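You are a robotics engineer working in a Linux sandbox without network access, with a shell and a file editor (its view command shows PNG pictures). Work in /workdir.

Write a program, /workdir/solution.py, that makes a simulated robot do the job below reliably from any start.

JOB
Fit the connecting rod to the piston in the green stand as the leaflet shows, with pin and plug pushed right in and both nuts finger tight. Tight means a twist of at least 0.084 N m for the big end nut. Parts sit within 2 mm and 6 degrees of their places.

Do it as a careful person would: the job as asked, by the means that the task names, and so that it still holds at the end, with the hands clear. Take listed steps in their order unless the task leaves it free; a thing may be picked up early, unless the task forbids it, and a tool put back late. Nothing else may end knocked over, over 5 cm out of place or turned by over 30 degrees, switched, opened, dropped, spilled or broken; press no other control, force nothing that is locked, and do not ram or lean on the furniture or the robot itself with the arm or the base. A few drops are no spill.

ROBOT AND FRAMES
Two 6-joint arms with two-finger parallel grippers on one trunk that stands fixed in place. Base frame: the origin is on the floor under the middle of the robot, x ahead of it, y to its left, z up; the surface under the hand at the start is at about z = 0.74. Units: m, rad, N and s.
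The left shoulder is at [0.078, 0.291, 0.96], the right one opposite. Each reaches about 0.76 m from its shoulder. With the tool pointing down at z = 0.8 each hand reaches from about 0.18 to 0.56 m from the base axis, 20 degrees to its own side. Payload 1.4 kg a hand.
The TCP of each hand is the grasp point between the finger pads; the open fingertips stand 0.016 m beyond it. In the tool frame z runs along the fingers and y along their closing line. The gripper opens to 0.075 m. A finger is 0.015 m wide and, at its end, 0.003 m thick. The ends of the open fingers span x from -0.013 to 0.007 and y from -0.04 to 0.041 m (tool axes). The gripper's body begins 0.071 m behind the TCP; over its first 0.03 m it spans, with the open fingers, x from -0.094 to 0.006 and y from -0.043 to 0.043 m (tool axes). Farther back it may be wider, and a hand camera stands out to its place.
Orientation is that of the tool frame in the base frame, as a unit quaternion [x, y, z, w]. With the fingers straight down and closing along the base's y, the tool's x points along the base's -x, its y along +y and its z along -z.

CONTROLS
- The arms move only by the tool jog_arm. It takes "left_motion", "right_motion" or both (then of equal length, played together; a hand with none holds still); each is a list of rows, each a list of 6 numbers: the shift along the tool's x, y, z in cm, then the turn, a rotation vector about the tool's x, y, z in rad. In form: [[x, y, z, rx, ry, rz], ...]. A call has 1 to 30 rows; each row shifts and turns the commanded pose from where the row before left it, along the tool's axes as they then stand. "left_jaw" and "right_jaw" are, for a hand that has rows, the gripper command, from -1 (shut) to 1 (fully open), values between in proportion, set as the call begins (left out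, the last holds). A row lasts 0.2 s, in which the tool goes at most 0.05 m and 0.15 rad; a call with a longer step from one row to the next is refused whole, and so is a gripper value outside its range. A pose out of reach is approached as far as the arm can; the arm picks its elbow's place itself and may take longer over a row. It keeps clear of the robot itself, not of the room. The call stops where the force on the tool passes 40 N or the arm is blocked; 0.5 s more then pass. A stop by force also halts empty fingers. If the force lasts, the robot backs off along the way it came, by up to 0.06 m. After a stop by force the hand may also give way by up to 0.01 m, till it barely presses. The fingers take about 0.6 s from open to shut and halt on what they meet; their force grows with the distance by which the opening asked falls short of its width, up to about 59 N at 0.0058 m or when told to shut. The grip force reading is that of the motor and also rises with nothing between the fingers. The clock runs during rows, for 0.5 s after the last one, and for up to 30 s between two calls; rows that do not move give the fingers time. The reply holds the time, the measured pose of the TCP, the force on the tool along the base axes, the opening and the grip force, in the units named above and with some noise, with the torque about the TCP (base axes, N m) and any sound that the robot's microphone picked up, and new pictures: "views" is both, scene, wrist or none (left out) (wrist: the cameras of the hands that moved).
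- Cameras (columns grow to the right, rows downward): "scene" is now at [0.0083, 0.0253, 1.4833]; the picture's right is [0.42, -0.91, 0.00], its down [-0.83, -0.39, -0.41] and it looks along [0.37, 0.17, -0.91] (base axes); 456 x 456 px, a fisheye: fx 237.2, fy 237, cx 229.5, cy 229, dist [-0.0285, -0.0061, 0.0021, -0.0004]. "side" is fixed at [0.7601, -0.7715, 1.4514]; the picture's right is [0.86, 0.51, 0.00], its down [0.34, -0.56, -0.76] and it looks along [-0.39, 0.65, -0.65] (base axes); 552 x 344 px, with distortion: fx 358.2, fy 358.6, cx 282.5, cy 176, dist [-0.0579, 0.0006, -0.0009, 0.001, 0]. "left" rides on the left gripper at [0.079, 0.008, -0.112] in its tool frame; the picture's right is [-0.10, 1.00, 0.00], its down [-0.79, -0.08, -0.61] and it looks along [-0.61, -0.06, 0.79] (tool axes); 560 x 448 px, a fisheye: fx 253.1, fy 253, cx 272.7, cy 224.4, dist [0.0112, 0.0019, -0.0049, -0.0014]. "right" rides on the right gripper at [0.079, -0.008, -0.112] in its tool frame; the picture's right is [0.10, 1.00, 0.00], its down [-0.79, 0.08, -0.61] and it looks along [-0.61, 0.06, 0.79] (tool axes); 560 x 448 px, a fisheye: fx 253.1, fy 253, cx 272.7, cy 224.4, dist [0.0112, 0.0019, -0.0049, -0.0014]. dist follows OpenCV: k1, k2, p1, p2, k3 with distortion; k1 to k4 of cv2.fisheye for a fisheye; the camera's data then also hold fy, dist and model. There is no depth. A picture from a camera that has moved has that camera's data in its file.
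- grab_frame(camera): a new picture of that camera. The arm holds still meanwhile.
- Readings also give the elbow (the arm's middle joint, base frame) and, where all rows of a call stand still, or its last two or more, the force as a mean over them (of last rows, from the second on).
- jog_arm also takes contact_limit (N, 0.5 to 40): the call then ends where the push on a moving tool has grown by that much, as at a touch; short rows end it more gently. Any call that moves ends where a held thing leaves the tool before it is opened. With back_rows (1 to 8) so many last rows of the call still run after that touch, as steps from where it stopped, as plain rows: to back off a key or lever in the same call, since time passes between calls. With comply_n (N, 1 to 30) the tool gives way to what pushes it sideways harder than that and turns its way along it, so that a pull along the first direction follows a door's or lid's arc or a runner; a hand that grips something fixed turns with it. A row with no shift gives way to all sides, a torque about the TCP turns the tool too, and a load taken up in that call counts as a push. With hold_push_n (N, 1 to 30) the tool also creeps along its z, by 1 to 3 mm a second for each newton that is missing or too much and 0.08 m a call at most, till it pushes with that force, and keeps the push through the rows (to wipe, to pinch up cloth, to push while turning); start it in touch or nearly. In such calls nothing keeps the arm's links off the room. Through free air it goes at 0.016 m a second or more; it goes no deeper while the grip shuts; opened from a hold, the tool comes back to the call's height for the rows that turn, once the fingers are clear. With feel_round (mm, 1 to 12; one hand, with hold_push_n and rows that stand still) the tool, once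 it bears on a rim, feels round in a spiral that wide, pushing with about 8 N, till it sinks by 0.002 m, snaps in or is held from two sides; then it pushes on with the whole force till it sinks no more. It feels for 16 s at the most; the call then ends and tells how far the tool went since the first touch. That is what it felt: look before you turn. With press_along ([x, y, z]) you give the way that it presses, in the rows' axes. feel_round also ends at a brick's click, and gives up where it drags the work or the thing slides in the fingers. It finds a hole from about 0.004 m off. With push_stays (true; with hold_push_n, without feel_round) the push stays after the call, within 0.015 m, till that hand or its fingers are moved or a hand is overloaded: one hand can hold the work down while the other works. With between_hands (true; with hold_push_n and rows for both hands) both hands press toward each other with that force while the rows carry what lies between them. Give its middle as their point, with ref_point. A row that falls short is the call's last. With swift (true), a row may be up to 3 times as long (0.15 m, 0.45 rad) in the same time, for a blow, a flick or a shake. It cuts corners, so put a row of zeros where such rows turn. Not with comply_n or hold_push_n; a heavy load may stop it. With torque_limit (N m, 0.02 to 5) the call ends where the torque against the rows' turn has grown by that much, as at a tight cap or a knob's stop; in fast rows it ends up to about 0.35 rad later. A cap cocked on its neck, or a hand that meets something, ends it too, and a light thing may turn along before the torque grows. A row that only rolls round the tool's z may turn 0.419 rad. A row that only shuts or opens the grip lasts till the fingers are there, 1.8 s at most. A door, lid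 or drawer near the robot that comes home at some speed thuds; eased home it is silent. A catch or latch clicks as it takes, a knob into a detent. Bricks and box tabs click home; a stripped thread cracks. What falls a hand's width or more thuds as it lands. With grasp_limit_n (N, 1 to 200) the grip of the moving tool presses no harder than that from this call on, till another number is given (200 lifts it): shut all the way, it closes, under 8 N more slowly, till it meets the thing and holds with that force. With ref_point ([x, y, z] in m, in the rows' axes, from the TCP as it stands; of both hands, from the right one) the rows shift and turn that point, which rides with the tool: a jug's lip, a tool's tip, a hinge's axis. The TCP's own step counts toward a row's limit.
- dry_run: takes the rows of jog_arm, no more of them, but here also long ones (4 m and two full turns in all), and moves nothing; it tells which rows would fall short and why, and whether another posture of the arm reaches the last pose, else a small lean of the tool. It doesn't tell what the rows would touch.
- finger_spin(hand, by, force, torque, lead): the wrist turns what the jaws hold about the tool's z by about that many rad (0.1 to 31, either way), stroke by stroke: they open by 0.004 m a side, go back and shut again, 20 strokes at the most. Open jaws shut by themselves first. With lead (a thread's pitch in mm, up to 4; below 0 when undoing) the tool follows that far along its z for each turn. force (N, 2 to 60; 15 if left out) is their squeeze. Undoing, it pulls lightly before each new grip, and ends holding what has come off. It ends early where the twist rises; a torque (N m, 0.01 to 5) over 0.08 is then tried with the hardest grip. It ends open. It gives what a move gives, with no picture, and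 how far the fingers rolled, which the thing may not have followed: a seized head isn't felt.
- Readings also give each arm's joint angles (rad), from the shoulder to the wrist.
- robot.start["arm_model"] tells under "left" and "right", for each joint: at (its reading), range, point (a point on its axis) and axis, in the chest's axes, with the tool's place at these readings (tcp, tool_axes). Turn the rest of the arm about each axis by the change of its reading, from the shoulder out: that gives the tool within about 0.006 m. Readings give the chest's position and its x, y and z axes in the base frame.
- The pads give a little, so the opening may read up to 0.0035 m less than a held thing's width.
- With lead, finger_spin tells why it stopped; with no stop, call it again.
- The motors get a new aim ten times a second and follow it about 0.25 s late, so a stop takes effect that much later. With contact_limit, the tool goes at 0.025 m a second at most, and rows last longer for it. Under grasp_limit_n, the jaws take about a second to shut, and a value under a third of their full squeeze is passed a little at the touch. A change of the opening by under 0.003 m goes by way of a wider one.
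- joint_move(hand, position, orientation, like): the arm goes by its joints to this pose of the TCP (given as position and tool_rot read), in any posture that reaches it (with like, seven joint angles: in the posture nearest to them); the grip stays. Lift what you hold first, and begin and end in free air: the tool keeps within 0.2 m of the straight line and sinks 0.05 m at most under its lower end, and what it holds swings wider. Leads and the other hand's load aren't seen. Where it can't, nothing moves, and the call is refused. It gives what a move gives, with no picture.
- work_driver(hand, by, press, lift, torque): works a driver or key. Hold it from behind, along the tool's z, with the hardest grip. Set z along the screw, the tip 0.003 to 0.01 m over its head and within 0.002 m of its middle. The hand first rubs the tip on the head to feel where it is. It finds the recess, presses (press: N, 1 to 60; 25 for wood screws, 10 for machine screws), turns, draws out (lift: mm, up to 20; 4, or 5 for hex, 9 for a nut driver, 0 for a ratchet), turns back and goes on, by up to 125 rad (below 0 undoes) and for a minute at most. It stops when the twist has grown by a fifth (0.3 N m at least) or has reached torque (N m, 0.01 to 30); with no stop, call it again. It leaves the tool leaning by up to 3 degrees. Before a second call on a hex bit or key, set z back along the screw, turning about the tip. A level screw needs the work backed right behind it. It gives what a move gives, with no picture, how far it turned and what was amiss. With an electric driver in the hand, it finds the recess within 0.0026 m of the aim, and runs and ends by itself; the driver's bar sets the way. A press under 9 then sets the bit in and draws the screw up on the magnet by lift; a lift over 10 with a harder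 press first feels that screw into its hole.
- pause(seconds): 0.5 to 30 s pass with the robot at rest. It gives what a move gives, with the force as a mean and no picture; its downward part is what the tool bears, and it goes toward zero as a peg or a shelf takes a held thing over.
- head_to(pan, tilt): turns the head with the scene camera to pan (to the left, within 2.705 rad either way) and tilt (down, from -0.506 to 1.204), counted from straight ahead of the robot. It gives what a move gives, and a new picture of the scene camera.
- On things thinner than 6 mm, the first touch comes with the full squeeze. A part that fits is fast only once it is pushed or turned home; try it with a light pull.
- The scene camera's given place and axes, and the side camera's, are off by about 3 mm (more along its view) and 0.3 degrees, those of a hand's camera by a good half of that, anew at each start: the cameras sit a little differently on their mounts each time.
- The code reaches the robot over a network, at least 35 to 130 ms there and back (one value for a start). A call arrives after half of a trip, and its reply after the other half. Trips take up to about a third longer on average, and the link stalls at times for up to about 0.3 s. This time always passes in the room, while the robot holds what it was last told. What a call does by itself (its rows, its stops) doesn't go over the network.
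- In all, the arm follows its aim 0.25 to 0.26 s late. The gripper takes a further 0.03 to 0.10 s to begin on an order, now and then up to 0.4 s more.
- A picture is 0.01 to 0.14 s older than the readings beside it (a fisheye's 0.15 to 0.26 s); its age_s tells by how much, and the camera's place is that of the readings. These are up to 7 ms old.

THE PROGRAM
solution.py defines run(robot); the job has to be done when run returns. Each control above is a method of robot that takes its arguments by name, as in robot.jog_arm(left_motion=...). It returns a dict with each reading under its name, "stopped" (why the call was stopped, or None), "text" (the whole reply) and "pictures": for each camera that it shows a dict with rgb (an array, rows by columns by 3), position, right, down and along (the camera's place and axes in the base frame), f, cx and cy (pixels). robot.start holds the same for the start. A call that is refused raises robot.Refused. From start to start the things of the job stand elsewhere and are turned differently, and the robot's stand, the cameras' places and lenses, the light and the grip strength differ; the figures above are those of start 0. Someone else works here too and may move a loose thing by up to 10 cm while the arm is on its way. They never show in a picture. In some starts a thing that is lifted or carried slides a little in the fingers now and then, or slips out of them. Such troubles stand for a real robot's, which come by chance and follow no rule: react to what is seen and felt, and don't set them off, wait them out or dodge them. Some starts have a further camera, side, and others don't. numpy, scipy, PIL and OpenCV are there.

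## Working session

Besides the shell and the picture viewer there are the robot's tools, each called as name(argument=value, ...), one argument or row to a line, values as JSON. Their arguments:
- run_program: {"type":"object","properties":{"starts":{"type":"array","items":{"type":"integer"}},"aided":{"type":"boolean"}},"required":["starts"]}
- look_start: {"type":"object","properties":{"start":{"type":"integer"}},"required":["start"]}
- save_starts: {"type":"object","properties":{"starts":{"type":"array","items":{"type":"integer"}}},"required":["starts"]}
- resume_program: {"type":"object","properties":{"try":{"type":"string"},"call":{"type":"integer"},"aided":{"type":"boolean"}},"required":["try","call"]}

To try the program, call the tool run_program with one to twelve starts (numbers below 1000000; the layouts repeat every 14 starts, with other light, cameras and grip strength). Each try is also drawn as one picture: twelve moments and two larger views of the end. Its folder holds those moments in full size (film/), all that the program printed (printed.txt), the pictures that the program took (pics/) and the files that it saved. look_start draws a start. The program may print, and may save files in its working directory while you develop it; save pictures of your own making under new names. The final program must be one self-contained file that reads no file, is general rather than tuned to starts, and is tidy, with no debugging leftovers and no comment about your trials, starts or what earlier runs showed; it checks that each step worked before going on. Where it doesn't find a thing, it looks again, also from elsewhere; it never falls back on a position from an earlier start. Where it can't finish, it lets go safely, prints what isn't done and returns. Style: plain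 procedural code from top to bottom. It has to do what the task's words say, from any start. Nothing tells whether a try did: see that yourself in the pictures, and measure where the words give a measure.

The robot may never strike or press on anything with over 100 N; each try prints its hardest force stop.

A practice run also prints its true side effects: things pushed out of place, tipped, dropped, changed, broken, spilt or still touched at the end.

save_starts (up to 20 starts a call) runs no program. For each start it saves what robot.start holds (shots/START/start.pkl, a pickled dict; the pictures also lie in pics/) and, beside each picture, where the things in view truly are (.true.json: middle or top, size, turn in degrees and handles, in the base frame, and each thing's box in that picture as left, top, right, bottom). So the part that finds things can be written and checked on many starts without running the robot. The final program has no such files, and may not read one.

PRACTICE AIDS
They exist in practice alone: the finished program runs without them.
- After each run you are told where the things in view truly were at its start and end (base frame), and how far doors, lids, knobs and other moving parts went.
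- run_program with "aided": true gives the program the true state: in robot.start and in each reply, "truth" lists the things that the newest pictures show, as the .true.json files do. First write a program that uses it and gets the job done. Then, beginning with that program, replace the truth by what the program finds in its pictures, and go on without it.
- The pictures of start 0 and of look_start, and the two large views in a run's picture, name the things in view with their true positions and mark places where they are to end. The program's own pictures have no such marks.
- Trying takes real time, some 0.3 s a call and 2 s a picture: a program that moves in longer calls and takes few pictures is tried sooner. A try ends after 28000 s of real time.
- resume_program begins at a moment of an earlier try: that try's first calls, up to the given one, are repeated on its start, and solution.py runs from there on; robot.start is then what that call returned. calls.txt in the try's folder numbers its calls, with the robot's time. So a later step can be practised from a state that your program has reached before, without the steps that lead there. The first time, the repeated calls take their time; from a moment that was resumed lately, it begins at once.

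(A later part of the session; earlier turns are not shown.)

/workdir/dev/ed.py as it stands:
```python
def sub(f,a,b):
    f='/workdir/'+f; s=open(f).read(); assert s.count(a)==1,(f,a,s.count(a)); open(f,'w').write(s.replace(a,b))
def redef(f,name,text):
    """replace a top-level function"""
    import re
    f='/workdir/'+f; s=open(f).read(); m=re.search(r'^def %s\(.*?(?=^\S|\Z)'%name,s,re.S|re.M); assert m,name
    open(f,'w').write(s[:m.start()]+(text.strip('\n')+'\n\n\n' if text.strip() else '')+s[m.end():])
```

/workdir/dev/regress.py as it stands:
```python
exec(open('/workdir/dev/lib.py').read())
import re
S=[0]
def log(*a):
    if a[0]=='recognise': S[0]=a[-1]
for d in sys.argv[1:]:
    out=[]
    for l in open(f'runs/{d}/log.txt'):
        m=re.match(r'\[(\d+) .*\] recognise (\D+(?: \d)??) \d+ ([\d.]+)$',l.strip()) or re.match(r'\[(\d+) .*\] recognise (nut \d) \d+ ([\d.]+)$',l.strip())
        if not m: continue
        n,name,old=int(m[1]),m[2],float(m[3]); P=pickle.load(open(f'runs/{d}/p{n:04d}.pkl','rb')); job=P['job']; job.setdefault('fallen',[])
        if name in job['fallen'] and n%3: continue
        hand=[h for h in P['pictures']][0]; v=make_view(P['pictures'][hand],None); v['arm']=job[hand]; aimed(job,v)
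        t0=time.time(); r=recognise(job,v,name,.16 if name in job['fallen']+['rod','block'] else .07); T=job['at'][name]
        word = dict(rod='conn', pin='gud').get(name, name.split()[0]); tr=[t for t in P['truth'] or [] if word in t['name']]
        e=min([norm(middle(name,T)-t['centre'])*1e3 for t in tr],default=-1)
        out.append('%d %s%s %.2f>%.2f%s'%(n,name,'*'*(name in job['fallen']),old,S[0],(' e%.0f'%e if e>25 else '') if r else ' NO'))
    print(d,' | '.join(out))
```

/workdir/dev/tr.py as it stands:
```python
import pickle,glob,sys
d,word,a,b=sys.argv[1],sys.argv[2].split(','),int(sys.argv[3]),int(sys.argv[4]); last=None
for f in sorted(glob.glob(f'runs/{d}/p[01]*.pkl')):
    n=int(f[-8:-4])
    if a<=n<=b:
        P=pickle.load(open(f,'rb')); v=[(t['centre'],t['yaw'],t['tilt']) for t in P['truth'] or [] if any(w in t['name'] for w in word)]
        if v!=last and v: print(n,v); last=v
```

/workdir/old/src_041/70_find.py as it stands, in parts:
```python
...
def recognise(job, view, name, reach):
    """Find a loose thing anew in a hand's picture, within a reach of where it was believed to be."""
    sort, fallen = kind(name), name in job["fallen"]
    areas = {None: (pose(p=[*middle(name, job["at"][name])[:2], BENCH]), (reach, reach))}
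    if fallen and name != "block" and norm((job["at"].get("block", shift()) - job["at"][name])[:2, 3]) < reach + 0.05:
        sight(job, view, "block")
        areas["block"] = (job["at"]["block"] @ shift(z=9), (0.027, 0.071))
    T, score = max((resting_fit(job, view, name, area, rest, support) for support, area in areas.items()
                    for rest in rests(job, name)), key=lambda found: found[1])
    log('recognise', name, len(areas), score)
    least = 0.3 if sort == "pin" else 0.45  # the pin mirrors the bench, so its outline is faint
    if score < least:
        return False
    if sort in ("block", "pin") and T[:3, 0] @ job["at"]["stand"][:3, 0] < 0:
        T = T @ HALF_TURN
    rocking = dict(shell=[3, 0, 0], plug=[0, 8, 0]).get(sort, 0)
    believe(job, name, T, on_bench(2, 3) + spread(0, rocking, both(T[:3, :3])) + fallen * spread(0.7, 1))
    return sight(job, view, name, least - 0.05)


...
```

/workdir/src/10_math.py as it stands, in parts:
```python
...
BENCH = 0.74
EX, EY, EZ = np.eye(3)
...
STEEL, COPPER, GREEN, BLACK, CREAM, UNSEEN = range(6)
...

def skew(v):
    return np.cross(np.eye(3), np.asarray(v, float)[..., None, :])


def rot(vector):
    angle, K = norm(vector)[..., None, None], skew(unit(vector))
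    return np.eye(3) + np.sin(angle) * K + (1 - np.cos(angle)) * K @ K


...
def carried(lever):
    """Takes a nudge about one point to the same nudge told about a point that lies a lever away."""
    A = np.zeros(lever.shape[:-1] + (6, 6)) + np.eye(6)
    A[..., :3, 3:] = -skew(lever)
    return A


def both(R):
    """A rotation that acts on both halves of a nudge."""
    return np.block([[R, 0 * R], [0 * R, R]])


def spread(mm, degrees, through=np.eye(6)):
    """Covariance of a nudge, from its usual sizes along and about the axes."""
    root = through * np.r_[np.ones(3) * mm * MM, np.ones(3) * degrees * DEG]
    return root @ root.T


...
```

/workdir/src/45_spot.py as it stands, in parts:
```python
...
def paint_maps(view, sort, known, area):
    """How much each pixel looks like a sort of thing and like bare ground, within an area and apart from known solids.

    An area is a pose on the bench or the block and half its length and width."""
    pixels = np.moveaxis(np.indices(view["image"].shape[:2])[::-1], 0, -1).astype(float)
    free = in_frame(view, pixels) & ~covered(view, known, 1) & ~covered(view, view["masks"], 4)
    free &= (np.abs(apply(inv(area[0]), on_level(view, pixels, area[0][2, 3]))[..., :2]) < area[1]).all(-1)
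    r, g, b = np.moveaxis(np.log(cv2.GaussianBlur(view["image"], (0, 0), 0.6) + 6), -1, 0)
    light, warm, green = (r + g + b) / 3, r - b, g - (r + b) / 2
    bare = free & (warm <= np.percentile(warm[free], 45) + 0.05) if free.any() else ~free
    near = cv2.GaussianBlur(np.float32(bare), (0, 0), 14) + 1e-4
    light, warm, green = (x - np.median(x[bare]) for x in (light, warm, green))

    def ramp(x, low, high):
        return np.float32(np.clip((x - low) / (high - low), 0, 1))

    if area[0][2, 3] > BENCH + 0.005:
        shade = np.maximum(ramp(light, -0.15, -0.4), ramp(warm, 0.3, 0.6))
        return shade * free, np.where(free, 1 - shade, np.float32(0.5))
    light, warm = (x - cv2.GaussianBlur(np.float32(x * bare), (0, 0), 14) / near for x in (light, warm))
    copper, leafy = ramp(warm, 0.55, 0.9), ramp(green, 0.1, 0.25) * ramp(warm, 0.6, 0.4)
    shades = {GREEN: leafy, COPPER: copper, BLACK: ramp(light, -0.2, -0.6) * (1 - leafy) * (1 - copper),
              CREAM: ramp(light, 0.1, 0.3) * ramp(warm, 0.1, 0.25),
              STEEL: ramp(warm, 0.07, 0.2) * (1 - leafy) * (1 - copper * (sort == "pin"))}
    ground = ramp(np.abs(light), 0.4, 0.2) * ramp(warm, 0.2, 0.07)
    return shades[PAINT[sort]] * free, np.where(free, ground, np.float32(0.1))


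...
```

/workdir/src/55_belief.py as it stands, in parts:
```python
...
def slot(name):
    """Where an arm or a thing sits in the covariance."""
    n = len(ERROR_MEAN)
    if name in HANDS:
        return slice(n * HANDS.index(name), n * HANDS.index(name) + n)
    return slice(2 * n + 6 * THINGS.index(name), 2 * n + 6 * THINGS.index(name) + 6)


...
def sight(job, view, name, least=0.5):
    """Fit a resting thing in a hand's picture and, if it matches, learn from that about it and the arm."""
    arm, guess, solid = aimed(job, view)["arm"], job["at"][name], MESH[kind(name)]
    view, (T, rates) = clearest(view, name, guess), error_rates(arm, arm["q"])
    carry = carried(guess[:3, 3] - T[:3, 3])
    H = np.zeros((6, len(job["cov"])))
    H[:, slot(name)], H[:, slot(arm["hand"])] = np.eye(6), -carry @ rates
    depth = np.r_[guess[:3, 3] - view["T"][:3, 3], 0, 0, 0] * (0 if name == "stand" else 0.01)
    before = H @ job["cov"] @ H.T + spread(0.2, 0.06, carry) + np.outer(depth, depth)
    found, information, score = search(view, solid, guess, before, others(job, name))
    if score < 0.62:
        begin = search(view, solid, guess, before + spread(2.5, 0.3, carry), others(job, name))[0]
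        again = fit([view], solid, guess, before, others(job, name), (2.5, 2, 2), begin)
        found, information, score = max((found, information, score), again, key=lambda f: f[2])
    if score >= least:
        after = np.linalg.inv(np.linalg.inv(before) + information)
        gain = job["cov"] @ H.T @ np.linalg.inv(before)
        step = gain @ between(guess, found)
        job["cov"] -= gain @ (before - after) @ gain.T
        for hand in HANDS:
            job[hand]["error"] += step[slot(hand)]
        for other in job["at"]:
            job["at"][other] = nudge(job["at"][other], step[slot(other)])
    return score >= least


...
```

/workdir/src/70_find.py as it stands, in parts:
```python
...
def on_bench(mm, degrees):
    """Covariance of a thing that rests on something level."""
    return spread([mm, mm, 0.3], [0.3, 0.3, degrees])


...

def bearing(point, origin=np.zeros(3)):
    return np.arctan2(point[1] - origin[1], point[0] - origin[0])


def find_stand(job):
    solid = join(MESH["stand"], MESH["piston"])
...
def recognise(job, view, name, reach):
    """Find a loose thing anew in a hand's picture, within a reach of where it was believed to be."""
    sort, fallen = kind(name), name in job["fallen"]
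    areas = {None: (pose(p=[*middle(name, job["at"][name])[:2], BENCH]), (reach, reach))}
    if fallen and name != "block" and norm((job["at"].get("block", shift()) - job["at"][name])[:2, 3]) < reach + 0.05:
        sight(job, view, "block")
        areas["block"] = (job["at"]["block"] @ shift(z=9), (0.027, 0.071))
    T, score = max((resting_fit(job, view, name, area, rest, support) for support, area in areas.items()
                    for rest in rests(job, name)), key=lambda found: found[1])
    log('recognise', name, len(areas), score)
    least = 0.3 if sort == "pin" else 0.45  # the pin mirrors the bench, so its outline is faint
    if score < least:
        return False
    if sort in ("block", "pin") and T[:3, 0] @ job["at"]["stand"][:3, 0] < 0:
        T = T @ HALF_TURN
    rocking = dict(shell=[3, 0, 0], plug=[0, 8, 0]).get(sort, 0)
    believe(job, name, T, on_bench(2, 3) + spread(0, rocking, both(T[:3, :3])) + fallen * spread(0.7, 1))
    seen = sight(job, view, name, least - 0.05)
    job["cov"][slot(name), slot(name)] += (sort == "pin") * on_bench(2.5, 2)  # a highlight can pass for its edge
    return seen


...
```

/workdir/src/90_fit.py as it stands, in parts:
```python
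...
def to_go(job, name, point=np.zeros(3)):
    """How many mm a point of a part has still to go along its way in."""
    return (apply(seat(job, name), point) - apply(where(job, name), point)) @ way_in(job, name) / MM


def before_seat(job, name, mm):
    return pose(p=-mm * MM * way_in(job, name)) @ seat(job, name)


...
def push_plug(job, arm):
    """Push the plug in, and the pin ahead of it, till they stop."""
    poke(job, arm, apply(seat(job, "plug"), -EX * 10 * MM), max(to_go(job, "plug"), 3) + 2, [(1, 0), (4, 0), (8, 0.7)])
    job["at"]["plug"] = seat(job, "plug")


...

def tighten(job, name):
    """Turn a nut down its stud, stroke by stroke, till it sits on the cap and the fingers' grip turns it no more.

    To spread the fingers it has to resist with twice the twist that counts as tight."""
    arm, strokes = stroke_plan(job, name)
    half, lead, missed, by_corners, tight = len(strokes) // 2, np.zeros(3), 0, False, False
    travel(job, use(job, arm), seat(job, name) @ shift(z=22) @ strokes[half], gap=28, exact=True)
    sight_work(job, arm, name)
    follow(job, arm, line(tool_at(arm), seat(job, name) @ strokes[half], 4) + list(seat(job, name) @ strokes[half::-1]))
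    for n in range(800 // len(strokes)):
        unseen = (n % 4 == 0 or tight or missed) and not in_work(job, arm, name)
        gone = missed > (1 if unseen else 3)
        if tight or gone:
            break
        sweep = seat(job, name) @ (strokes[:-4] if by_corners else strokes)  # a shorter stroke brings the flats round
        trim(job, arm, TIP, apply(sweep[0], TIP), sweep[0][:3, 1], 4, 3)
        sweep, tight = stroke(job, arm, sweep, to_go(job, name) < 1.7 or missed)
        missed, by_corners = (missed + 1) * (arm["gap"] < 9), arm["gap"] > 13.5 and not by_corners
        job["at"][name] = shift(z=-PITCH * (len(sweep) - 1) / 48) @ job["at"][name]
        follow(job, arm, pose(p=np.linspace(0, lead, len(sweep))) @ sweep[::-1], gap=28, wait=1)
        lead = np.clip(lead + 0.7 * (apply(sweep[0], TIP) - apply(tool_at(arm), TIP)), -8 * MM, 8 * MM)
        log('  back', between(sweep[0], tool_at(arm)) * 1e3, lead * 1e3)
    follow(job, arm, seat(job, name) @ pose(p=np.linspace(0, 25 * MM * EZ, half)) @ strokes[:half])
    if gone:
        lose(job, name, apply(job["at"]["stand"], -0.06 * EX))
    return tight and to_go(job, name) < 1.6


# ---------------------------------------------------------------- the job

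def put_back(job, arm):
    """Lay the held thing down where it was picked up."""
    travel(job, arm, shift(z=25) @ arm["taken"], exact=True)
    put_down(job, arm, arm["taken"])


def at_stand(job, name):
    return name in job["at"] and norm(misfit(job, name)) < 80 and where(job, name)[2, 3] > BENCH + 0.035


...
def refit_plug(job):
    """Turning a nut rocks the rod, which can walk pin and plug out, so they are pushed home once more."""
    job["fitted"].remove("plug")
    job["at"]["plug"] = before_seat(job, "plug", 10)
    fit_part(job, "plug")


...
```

```bash
cd /workdir; python3 - <<'E'
exec(open('dev/ed.py').read())
sub('src/70_find.py','''    seen = sight(job, view, name, least - 0.05)
    job["cov"][slot(name), slot(name)] += (sort == "pin") * on_bench(2.5, 2)  # a highlight can pass for its edge
    return seen
''','''    return sight(job, view, name, least - 0.05)
''')
sub('src/55_belief.py','''    carry = carried(guess[:3, 3] - T[:3, 3])
''','''    if name == "pin" and guess[2, 3] < BENCH + 0.013:  # it may roll, and a highlight may have passed for its edge
        job["cov"][slot(name), slot(name)] += spread([0, 3.5, 0], [0, 0, 2], both(rot(EZ * bearing(guess[:3, 0]))))
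    carry = carried(guess[:3, 3] - T[:3, 3])
''')
sub('src/45_spot.py','''              STEEL: ramp(warm, 0.07, 0.2) * (1 - leafy) * (1 - copper * (sort == "pin"))}''',
'''              STEEL: ramp(warm, 0.07, 0.2) * (1 - leafy) * (1 - amid_copper * (sort == "pin"))}''')
sub('src/45_spot.py','''    shades = {GREEN''','''    amid_copper = ramp(cv2.GaussianBlur(copper, (0, 0), 3), 0.15, 0.35)
    shades = {GREEN''')
# move bearing to the maths section
s=open('src/70_find.py').read()
b='''def bearing(point, origin=np.zeros(3)):
    return np.arctan2(point[1] - origin[1], point[0] - origin[0])


'''
assert b in s
open('src/70_find.py','w').write(s.replace(b,''))
sub('src/10_math.py','def skew(v):',b+'def skew(v):')
E
sed -i 's/ and n%3: continue/ and n%int(os.environ.get("K",3)): continue/' dev/regress.py; K=1 timeout 550 python3 dev/regress.py 044_start140 044_start149 2>&1 | cut -c1-2000
```

```text
044_start140 54 rod 0.94>0.94 | 82 rod 0.91>0.91 | 118 block 0.95>0.95 | 144 pin* 0.43>0.44 | 148 pin* 0.58>0.59 | 167 pin* 0.42>0.00 NO | 169 pin* 0.35>0.00 NO | 181 pin* 0.45>0.00 NO | 183 pin* 0.41>0.00 NO | 194 pin* 0.51>0.00 NO | 196 pin* 0.38>0.00 NO | 228 pin* 0.51>0.00 NO | 230 pin* 0.40>0.00 NO | 241 pin* 0.36>0.00 NO | 243 pin* 0.43>0.00 NO | 254 pin* 0.50>0.00 NO | 256 pin* 0.39>0.00 NO | 272 pin* 0.40>0.00 NO | 274 pin* 0.36>0.00 NO | 288 pin* 0.38>0.00 NO | 290 pin* 0.42>0.00 NO | 310 pin* 0.42>0.00 NO | 313 pin* 0.39>0.00 NO | 334 pin* 0.50>0.00 NO | 336 pin* 0.40>0.00 NO | 352 pin* 0.41>0.00 NO | 354 pin* 0.40>0.00 NO | 364 pin* 0.46>0.00 NO | 366 pin* 0.38>0.00 NO | 376 pin* 0.49>0.00 NO | 379 pin* 0.36>0.00 NO | 394 pin* 0.45>0.00 NO | 396 pin* 0.30>0.00 NO | 402 pin* 0.54>0.54 | 404 pin* 0.51>0.51 | 411 pin* 0.79>0.79 | 413 pin* 0.69>0.69 | 420 pin* 0.58>0.58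 | 422 pin* 0.54>0.54 | 445 pin* 0.64>0.64 | 447 pin* 0.55>0.63 | 455 pin* 0.60>0.60 | 457 pin* 0.57>0.58 | 471 pin* 0.59>0.59 | 473 pin* 0.61>0.62 | 521 block 0.93>0.93 | 574 shell 1.01>1.01 | 604 cap 1.02>1.02 | 622 cap 1.01>1.01 | 658 nut 1 0.87>0.87 | 814 nut 2 0.86>0.86
044_start149 57 rod 0.82>0.82 | 76 rod 0.94>0.94 | 111 block 0.98>0.98 | 132 pin* 0.58>0.58 | 134 pin* 0.52>0.53 | 181 block 0.96>0.96 | 251 shell 0.97>0.97 | 281 cap 1.00>1.00 | 320 nut 1 0.00>0.00 NO | 326 nut 1 0.82>0.82 | 471 nut 2 0.87>0.87
```

```bash
cd /workdir; sed -n '/CHECKPOINT plugdone/,/CHECKPOINT shelldone/p' runs/044_start150/log.txt | sed '/shelldone/q' | cut -d' ' -f1,4- | cut -c1-120 | head -32; python3 dev/tr.py 044_start150 shell 200 280; echo; sed -n '/CHECKPOINT roddone/,/CHECKPOINT pindone/p' runs/044_start147/log.txt | cut -d' ' -f1,4- | cut -c1-130 | grep -v "trim True\|'stand'\|'piston'"; python3 dev/tr.py 044_start147 gud 100 220
```

```text
[205 CHECKPOINT plugdone
[207 recognise shell 1 0.89924973
[207   fit ['shell'] 0.85 [ 0.   0.3 -0.3  2.4  2.4  0.5]
[207 plan shell right 0.7 None 0.7334133198322013
[209   fit ['shell'] 0.86 [-0.9  1.3 -0.3  0.3  2.   3.4]
[212   fit ['shell'] 0.81 [-0.6 -1.5  0.3 -1.8 -2.8 -2.8]
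[214   trim True 1 [-0.3 -0.2 -1. ]
[215   trim True 0 [-0.4  0.  -0.9]
[216   shut 38.699999999999996 [0.8 0.1 0.3]
[217 NOTE jog_arm stopped in row 11 (right hand): the held thing left the tool; the commanded pose is now the measured o
[218 SLIPPED shell
[222   fit ['block'] 0.98 [-1.1  0.3  1.7  0.7  1.5  2.5]
[222   fit ['shell'] 0.38 [ -11.7   -9.3   -2.7   -0.    -0.  -107.5]
[222   fit ['shell'] 0.32 [-12.5  -7.6  -3.9   0.   -0.  140.5]
[222   fit ['shell'] 0.31 [-0.1 -0.9  0.  -0.   0.   6. ]
[222   fit ['shell'] 0.36 [  0.9   0.1   0.8   0.   -0.  -93.6]
[222   fit ['shell'] 0.33 [ 1.7 -1.5 -0.3  0.   0.  20.3]
[222   fit ['shell'] 0.33 [  2.   -1.4  -0.9   0.    0.  -81.7]
[222 recognise shell 2 0.9582912
[222   fit ['shell'] 0.86 [ 1.   0.2 -0.7 -4.1  0.4 -3.8]
[224   fit ['shell'] 0.32 [  13.9  -14.6   -1.3    0.    -0.  -145.2]
[224   fit ['shell'] 0.28 [ 1.   0.5  0.  -0.  -0.  15.7]
[224   fit ['shell'] 0.33 [  16.8  -12.5   -0.8    0.    -0.  -141. ]
[224   fit ['shell'] 0.47 [  0.2  -0.7  -1.7  -0.    0.  131. ]
[224   fit ['shell'] 0.50 [ 0.7 -0.1 -2.3 -0.   0.  56. ]
[224   fit ['shell'] 0.50 [  0.7  -0.1  -2.3  -0.    0.  -45.6]
[224 recognise shell 1 1.0181725
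[224   fit ['shell'] 0.92 [-0.3  0.3 -1.5 18.9  8.2 -0.1]
[224 plan shell right 1.5 None 1.453132952590408
[226   fit ['shell'] 0.86 [ -1.3  -2.7  -0.1 -17.3  -6.6  -3.8]
[229   fit ['shell'] 0.82 [-1.3 -1.6  1.  -0.4 -4.5 -2.5]
[231   trim True 1 [-0.2 -0.4  0.6]
205 [([0.539, -0.11, 0.75], -47.0, 0)]
222 [([0.536, -0.115, 0.75], -47.0, 0)]
248 [([0.532, -0.104, 0.75], -20.0, 0)]
260 [([0.534, -0.103, 0.783], -19.0, 1)]
263 [([0.62, -0.049, 0.956], -90.0, 1)]
265 [([0.62, -0.048, 0.905], -90.0, 1)]
275 [([0.62, -0.05, 0.881], -91.0, 3)]

[105 CHECKPOINT roddone
[108 recognise block 1 0.81660557
[108   fit ['block'] 0.70 [-0.1 -0.2  0.6 -2.5  4.  -0.2]
[108   fit ['pin'] 0.83 [-0.1  0.6 -1.1  0.2 -0.1  3. ]
[108 plan pin left 0.8 None 0.8451636969797349
[111   fit ['pin'] 0.79 [ 1.4 -0.6 -1.3 -0.1 -2.4 -2.9]
[114   fit ['pin'] 0.64 [-0.1  0.6 -0.1  0.7 -0.4  0.7]
[119   shut 14.7 [0.3 0.3 0.4]
[120 grasp pin left 14.7 [-0.3  0.  -0.4  0.   0.   0. ]
[121   fit ['pin'] 0.42 [ 0.2 -0.6  0.   0.4 -0.7 -0. ]
[121 CHECKPOINT pin
[124   fit ['pin'] 0.48 [-0.1  0.   1.2 -0.  -0.2  0.6]
[126   fit ['pin'] 0.53 [-0.1  0.  -0.6  0.   1.3 -0.1]
[126 near [-54.2  -1.2  -1.3] [ 0.   0.5 -0.4] lag [ 0.5 -3.2 -5.3 -9.5  3.1  4.9]
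[141   trim False 9 [-1.5 -0.2 -0.9]
[141 enter 0 0 [-47.2  -0.5  -0.9]
[142   work 0.5 0 [ 0.  -2.3 -1.1]
[143   work 1 0 [-16.9  -1.4  -2.2]
[144   work 1 0 [-16.3  -2.1  -1.9]
[145   work 2.5 0 [-15.1  -2.   -1.9]
[146   work 4 1 [-14.8  -1.5  -2.6]
[147   work 6 1.5 [-13.5  -1.6  -0. ]
[158 recognise block 1 0.9640158
[158   fit ['block'] 0.90 [-0.  -0.   0.1 -3.  -0.3 -0.3]
[158   fit ['pin'] 0.80 [ 0.7  1.1 -0.9  0.4 -0.3  2.5]
[158 plan pin left 1.5 None 1.5463196592213178
[161   fit ['pin'] 0.77 [ 2.6 -0.  -1.2 -0.6 -2.1 -3.4]
[164   fit ['pin'] 0.61 [ 0.5  0.  -0.4  0.8 -1.7  0.8]
[164   fit ['pin'] 0.63 [ 0.5 -0.  -0.4  1.7 -3.1  1.7]
[172   shut 14.7 [-0.9 -1.4 -2.2]
[173 grasp pin left 14.7 [0.9 0.  2.2 0.  0.  0. ]
[174   fit ['pin'] 0.52 [ 0.1 -0.5  0.9  0.6 -1.   0.5]
[174 CHECKPOINT pin
[177   fit ['pin'] 0.50 [ 0.3  0.2 -0.1 -0.  -0.   0.3]
[179   fit ['pin'] 0.53 [ 0.   0.   0.  -0.  -0.6  0.3]
[179 near [-54.5  -0.8  -3.5] [ 0.1  0.7 -0.3] lag [-1.2 -8.  -5.5 -7.4 -3.8  0.3]
[189 enter 0 0 [-46.8  -0.3  -0.7]
[190   work 0.5 0 [-0.8 -2.1 -1.7]
[191   work 0.5 0 [-1.  -1.6 -2.5]
[192   work 1.5 0 [ 0.7 -1.5 -1.3]
[193   work 1 0 [-16.5  -2.5  -2.9]
[194   work 2.5 0 [-16.1  -2.1  -2.6]
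[195   work 4 1 [-14.5  -2.3   0.1]
[196   work 4 1 [-7.5 -1.6  5.3]
[197   work 4 1 [ 0.9 -0.9  2.2]
[211   trim False 9 [ 0.7 -1.   0.6]
[212   work 0.5 0 [-12.9  -2.    0.8]
[213   work 0.5 0 [-5.7 -4.2  1.9]
[214   work 0.5 0 [ 1.9 -3.2  1.9]
[215 CHECKPOINT pindone
105 [([0.457, -0.018, 0.758], -60.0, 90)]
121 [([0.458, -0.019, 0.793], -60.0, 90)]
124 [([0.558, 0.148, 0.793], -90.0, 91)]
126 [([0.569, 0.149, 0.784], -91.0, 90)]
158 [([0.458, -0.017, 0.758], -60.0, 90)]
174 [([0.459, -0.017, 0.788], -59.0, 89)]
177 [([0.557, 0.149, 0.782], -90.0, 89)]
179 [([0.567, 0.15, 0.782], -90.0, 89)]
218 [([0.617, 0.15, 0.786], -90.0, 90)]
```

```bash
cd /workdir; for d in runs/040_* runs/041_* runs/044_*; do echo -n "${d#*start} $(grep 'grasp pin' $d/log.txt | tail -1 | cut -d' ' -f6 | cut -c1): "; sed -n '/CHECKPOINT pin$/,/CHECKPOINT pindone/p' $d/log.txt | grep " work [1-9] \| work 2.5" | sed -E 's/.* work ([0-9.]+) ([0-9.]+) \[ *([-0-9]+)[.0-9]* +([-0-9.]+) +([-0-9.]+).*/\1:\3,\5/' | tr '\n' ' ' | cut -c1-190; echo; done | grep .
```

```text
112 r: 1:-12,-0.4 1:-7,-0.6 1:-2,-0.4 1:-1,-0.4 2.5:-0,-0.4 4:-0,-0.3 
113 r: 1:-10,-0.1 1:-5,-0.3 1:-1,-0.2 1:-1,-0.1 2.5:0,-0.2 
114 r: 1:-13,-0.2 1:-8,-0.2 1:-5,-0.2 1:-4,-0.2 2.5:-1,-0.2 2.5:-0,0.1 4:1,0.8 
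115 r: 1:-12,1.2 1:-9,-0.5 1:-6,-0.3 1:-3,-0.2 1:-1,-0. 2.5:-0,0. 4:3,1.1 
116 l: 1:-8,0.6 1:-0,0.7 1:-0,0.7 2.5:2,0.9 
118 r: 1:-11,-0.1 1:-5,-0.3 1:-1,-0.3 1:-0,-0.3 2.5:-0,-0.2 4:1,0. 
119 l: 1:-13,-0.3 1:-9,-0.3 1:-6,-0.4 1:-2,0. 1:-1,-0.2 2.5:-1,-0.7 4:-0,-0.7 6:0,-0.3 
121 l: 1:-12,-0.1 1:-6,-0.2 1:-1,0.2 1:-1,0.2 2.5:1,1.5 
122 r: 1:-9,0.2 1:-2,-0.1 1:0,-0.1 
123 r: 2.5:-0,-1.6 2:-0,-1.7 1:-18,-3.1 2.5:-17,-2.4 4:-17,-2.4 6:-16,0.3 1:-11,-0.5 1:-10,-0.1 2.5:-5,-0.3 2.5:-4,-0.1 2.5:-0,0.3 2.5:-0,0.1 4:2,1.3 
124 r: 1:-12,0.2 1:-8,0.1 1:-4,0.5 1:-0,0.6 1:-0,0.9 2.5:-0,0.7 4:1,2.1 
125 l: 1:-11,-0.1 1:-8,-0.2 1:-4,0.1 1:-2,0.4 1:-2,0.3 2.5:-1,0.1 4:1,1.5 3:2,3.1 
126 r: 2.5:-6,-1.6 2:-6,-4.8 1:-10,0.1 1:-2,-0.3 1:-1,-0.3 2.5:0,-0.1 
127 r: 1:-10,-0.3 1:-4,-0.5 1:-1,-0.2 1:-1,-0.3 2.5:-0,-0.2 4:0,-0.2 
129 r: 1:-12,1. 1:-6,0.3 1:-1,0.1 1:-0,0.1 2.5:0,0.3 
130 l: 2.5:-6,-3.9 2:-6,-3.7 1:-10,0.9 1:-1,0.2 1:-1,0.8 2.5:0,0.7 
131 r: 1:-12,-0.3 1:-7,-0.5 1:-4,-0.3 1:-2,-0.4 1:-2,-0.2 2.5:-1,-0.1 4:0,0. 
132 r: 1:-10,-0.5 1:-5,-0.3 1:-2,-0.4 1:-0,-0.6 2.5:-0,-0.4 4:1,-0.4 3:1,4.1 
133 l: 1:-11,-0.4 1:-5,-0.7 1:-2,-0.6 1:-1,-0.6 2.5:-1,-1. 4:0,-0.9 
134 l: 1:-10,-0.6 1:-8,-0.8 1:-7,-0.5 1:-3,-0.4 1:-2,-0.4 2.5:-2,-0.5 4:1,1.2 
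135 l: 1:-13,-0.3 1:-7,0.2 1:-3,-0.5 1:-2,-0.5 2.5:-2,-0.5 4:-2,-0.7 6:0,-0.2 
136 r: 2.5:-6,-5.8 2:-6,-4.1 1:-13,-0.8 1:-10,-0.5 1:-9,-0.5 2.5:-7,-0.7 2.5:-5,-0.4 4:-3,-0.8 4:0,2. 
137 r: 1:-10,0.1 1:-4,0.2 1:-2,0.2 1:-2,0.4 2.5:-2,0.1 4:-0,-0.2 4:0,-0.1 
139 l: 1:-10,-0.3 1:-3,-0.2 1:-2,-0.4 2.5:-2,-1. 4:3,1.1 
140 r: 1:-7,-0.4 1:-2,-0.6 1:-0,-0.6 1:-0,-0.3 2.5:0,0.1 
141 r: 1:-10,-0.5 1:-7,-0.3 1:-4,-0.1 1:-2,0.2 1:-2,0. 2.5:0,0.3 
142 r: 2.5:-8,-1.5 2:-9,-2. 2.5:0,3.6 1:-18,-2.3 2.5:-18,-2.3 4:-17,-0.9 6:1,6.1 
143 r: 1:-8,0.3 1:-2,-0.1 1:-0,0.2 1:-0,0.2 2.5:-0,0.4 
144 l: 1:-7,2. 1:0,1.2 
145 r: 1:-10,-0.4 1:-2,-0.7 1:-1,-0.3 1:-0,-0.2 2.5:-0,-0. 4:0,-0.2 
146 r: 1:-10,-0.3 1:-8,-0.6 1:-7,-0.3 2.5:-6,-0.5 4:-1,0.6 4:3,2.8 3:2,4. 
147 l: 1:-16,-2.2 1:-16,-1.9 2.5:-15,-1.9 4:-14,-2.6 6:-13,-0. 1:-16,-2.9 2.5:-16,-2.6 4:-14,0.1 4:-7,5.3 4:0,2.2 
148 l: 1:-13,-0.2 1:-11,-0.2 1:-9,-0.5 2.5:-9,-0.6 4:-8,-0.3 6:-3,2.5 6:4,3.6 
149 l: 1:-11,0.2 1:-6,0. 1:0,-0.1 
150 r: 1:-6,0.3 1:-3,0.2 1:-2,0.4 1:-1,0.1 2.5:-1,-0.3 4:3,1.6 
152 r: 1:-10,-0.3 1:-6,-0.8 1:-3,-0.6 1:-3,-0.5 2.5:-1,-0.4 4:4,2.3 3:2,4.7 
```

```bash
cd /workdir; cat dev/walk.py; python3 dev/walk.py $(ls runs | grep "^04[14]_") 2>&1 | cut -c1-200
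```

```text
import pickle,glob,sys,re,numpy as np
for d in sys.argv[1:]:
    ck=[(int(m[1]),m[2]) for m in re.finditer(r'\[(\d+) .*CHECKPOINT (.*)',open(f'runs/{d}/log.txt').read())]
    n0=[n for n,c in ck if c=='plugdone']
    if not n0: continue
    out=[];last=None;pis=None
    for f in sorted(glob.glob(f'runs/{d}/p[01]*.pkl')):
        n=int(f[-8:-4]); P=pickle.load(open(f,'rb')); T={t['name']:t for t in P['truth'] or []}
        pis=T.get('engine piston',pis)
        if n<n0[0]: continue
        a=np.radians(pis['yaw']+90); ax=np.array([np.cos(a),np.sin(a),0])
        v=tuple(round((np.array(T[k]['centre'])-pis['centre'])@ax*1e3) if k in T else None for k in('gudgeon pin','pin plug'))
        if v[1] is not None and v[1]!=last: out.append('%d(%s):%s'%(n,[c for m,c in ck if m<=n][-1],v[1])); last=v[1]
    print(d[9:],' '.join(out))
126 307(plugdone):-19 542(nut 1):-20 592(plugdone):-19 667(nut 2):-20 699(nut 2):-21 744(nut 2done):-22 749(nut 2done):-21 762(plugdone):-20
127 197(plugdone):-19 396(nut 1):-21 401(nut 1done):-20 479(nut 2):-19 510(nut 2):-20 538(nut 2):-21 569(nut 2):-22 589(nut 2done):-21 603(plugdone):-20
129 281(plugdone):-20 344(capdone):-21 379(nut 1):-19 413(nut 1):-20 638(nut 2done):-19 654(plugdone):-20
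130 210(plugdone):-19 340(nut 1):-20 502(nut 2):-21 596(nut 2done):-23 608(nut 2done):-22 623(plugdone):-20
131 310(plugdone):-19 440(nut 1):-20 453(nut 1):-19 582(plugdone):-20 628(nut 2):-19 651(nut 2):-20
132 308(plugdone):-20 362(capdone):-19 495(nut 1):-20 549(nut 2):-19 563(nut 2):-20 631(nut 2):-21 636(nut 2done):-22 638(nut 2done):-21 669(plugdone):-20
133 340(plugdone):-20 404(capdone):-19 451(nut 1):-20 467(nut 1):-19 493(nut 1):-20 522(nut 1):-19 567(plugdone):-20 597(nut 2):-19 640(nut 2):-20 653(nut 2):-19 738(nut 2):-20 752(nut 2done):-19 782(
134 235(plugdone):-19 421(nut 1):-20 450(nut 1):-21 468(plugdone):-20 499(nut 2):-19 513(nut 2):-20 595(nut 2done):-21 597(nut 2done):-20 605(nut 2done):-21 625(plugdone):-20
135 243(plugdone):-19 305(capdone):-20 468(nut 2):-19 484(nut 2):-20 502(nut 2):-19 557(nut 2):-21 587(plugdone):-20
136 294(plugdone):-19 448(capin):-20 468(cap):-19 606(nut 1):-20 676(nut 1):-19 796(nut 2):-20 816(nut 2):-19 982(nut 2):-20 989(nut 2done):-19 1021(plugdone):-20
137 363(plugdone):-19 423(shell):-20 530(nut 1):-19 577(nut 1):-20 606(nut 1):-21 610(nut 1done):-20 652(nut 2):-19 669(nut 2):-20 725(nut 2):-21 753(nut 2):-22 758(nut 2done):-21 787(plugdone):-20
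139 247(plugdone):-19 565(nut 1):-20 598(nut 1done):-19 612(plugdone):-20 643(nut 2):-19
140 570(plugdone):-19 733(nut 1):-20 791(nut 1):-21 811(plugdone):-20 841(nut 2):-19 871(nut 2):-20 905(nut 2):-21 938(nut 2):-22 942(nut 2done):-21 957(plugdone):-20
141 207(plugdone):-19 341(nut 1):-20 387(nut 1):-19 418(nut 1):-20 552(nut 2):-21 598(plugdone):-20
142 245(plugdone):-19 407(nut 1):-20 462(nut 1):-21 468(nut 1done):-20 484(plugdone):-19 556(nut 2):-20
143 195(plugdone):-19 252(capdone):-20
144 196(plugdone):-19 360(nut 1):-20 532(nut 2):-21 558(nut 2):-20 588(nut 2):-21 603(plugdone):-20
145 231(plugdone):-19 341(nut 1):-20 356(nut 1):-19 385(nut 1):-20 406(nut 1):-19 436(nut 1):-21 442(nut 1done):-20 506(nut 2):-19 525(nut 2):-20 586(nut 2):-21 607(plugdone):-20
146 239(plugdone):-19 359(nut 1):-20 499(nut 2):-19 512(nut 2):-20 525(nut 2):-19 539(nut 2):-20 592(plugdone):-19
147 280(plugdone):-20 344(capdone):-19 432(nut 1):-20 541(nut 2):-19 709(plugdone):-20
148 246(plugdone):-19 400(nut 1):-20 450(nut 1):-21 479(nut 1):-20 500(plugdone):-19 575(nut 2):-20 638(nut 2):-21 643(nut 2done):-20
149 249(plugdone):-19 469(plugdone):-20 518(nut 2):-19 544(nut 2):-20 557(nut 2):-19 585(nut 2):-20 608(plugdone):-19
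150 205(plugdone):-19 478(nut 1):-20 503(nut 1):-19 515(nut 1):-20 560(nut 2):-19 710(nut 2):-20
152 215(plugdone):-19 335(nut 1):-20 377(nut 1):-21 406(nut 1):-20 469(nut 2):-19 617(nut 2):-20 632(nut 2):-19 645(nut 2):-20 710(nut 2done):-21 732(plugdone):-20
```

```bash
cd /workdir; python3 - <<'E'
exec(open('dev/ed.py').read())
f='src/90_fit.py'
sub(f,'''def tighten(job, name):
    """Turn a nut down its stud, stroke by stroke, till it sits on the cap and the fingers' grip turns it no more.

    To spread the fingers it has to resist with twice the twist that counts as tight."""
''','''def turn_down(job, name, mm):
    """Turn a nut down its stud, stroke by stroke, till it is so many mm above the cap. True if it is tight on the cap.

    To spread the fingers it has to resist with twice the twist that counts as tight."""
''')
sub(f,'''        if tight or gone:
''','''        if tight or gone or to_go(job, name) < mm:
''')
sub(f,'''    return tight and to_go(job, name) < 1.6

''','''    return tight and to_go(job, name) < 1.6


def tighten(job, name):
    """Turn a nut till it is tight. That rocks the rod and walks pin and plug out, so they are pushed back halfway."""
    if to_go(job, name) > 5.5:
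        turn_down(job, name, 3.8)
        job["at"]["plug"] = before_seat(job, "plug", 5)
        push_plug(job, job[job["bringer"]["plug"]])
    return at_stand(job, name) and turn_down(job, name, -np.inf)

''')
sub(f,'''"""Turning a nut rocks the rod, which can walk pin and plug out, so they are pushed home once more."""''','''"""Push plug and pin home once more, and check them."""''')
E
for f in src/*.py; do awk -v f=$f 'length>120 && !/^ *log\(/{print f": "FNR": "$0}' $f; done
```

```text
src/40_vision.py: 182:     return max(fits, key=lambda f: f[2] - 0.004 * between(guess, f[0]) @ np.linalg.solve(covariance, between(guess, f[0])))
src/55_belief.py: 58:         turned[0] *= np.clip((turned[0] / 0.004) ** 2, 0.25, 1)  # the first joint rests in its play and reads unsteadily
src/60_motion.py: 195:         steps[-1][joints] = np.linalg.solve((rates.T @ rates + 400 * np.eye(6))[joints][:, joints], (error @ rates)[joints])
src/60_motion.py: 196:     return min(steps, key=lambda s: norm(error - rates @ s) ** 2 + ((rates * JITTER * (s != 0)) ** 2).sum() / 4 + 400 * s @ s)
src/70_find.py: 197:     return name in RACK and name not in job["fitted"] and (name not in job["at"] or job["at"][name][2, 3] > BENCH + 0.014)
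src/80_pick.py: 14: PINCHES = dict(rod=[((0, 0, 62), EY, 18, 0), ((0, 0, 62), EX, 10, 0)] + [((0, y, 118.15), EZ, 55.7, 1) for y in (-27, 27)],
src/80_pick.py: 15:                cap=[((0, 0, 11), EY, 66, 0), ((0, 0, 15), EX, 25, 0)], pin=[((0, 0, 0), EX, 41, 0.3)] + [((0, 0, 0), rot(EX * a * DEG) @ EY, 16, 0) for a in range(0, 180, 30)],
src/80_pick.py: 66:             R = rot(EZ * (bearing(T[:3, :3] @ closing) + back * np.pi / 2)) @ rot(EX * tilt[:, None]) @ tool_axes(0, leans[:, None])
src/80_pick.py: 78:     return round(dict(rod=1 - abs(up[0]), pin=abs(up[0]), plug=abs(up[0]), nut=1 - abs(up[2])).get(kind(name), 1 - up[2]))
src/80_pick.py: 105:     cost[reached] = 0.1 * norm(q[0, :, 4:]) ** 2 + 0.08 / spare + np.where(room > -0.001, 0.005 / (room + 0.003), np.inf)
src/80_pick.py: 132:         cost += 2 * np.min([plan["cost"] + strain(job, name, plan["arm"], plan["width"], moves @ T @ plan["like"] @ plan["tool"])
src/80_pick.py: 136:         if len(choices) < 12 and all(plan["arm"] is not other["arm"] or norm(between(plan["tool"], other["tool"])) > 0.35
src/80_pick.py: 174:     overs = pose(p=np.outer([0.05, 0.03, 0, -0.02], T[:3, 2] * [1, 1, 0]) + np.outer([0.095, 0.085, 0.08, 0.07], EZ)) @ T
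src/80_pick.py: 180:     out_of_sight = hidden(view["T"][:3, 3], middle(name, job["at"][name]) + 4 * MM * np.eye(3), join(*others(job, name)))
src/90_fit.py: 85:     return work_in(job, arm, apply(arm["grip"], point), apply(before_seat(job, name, mm), point), way_in(job, name), efforts)
src/90_fit.py: 103:             all(trim(job, arm, tip, target + mm * MM * way, way, 1.5, across) for mm, across in ((-2.5, 1.5), (-0.5, 1), (2, 1.3)))
src/90_fit.py: 106:         if work_in(job, arm, tip, goal, way, efforts) < 1 and norm(np.cross(apply(tool_at(arm), tip) - goal, way)) < 5.5 * MM:
src/90_fit.py: 129:     all(trim(job, arm, CORNER, end - mm * MM * way, way, 1.5, 2) for mm in np.linspace(start + 2, 0, 2 + int(start / 6)))
```

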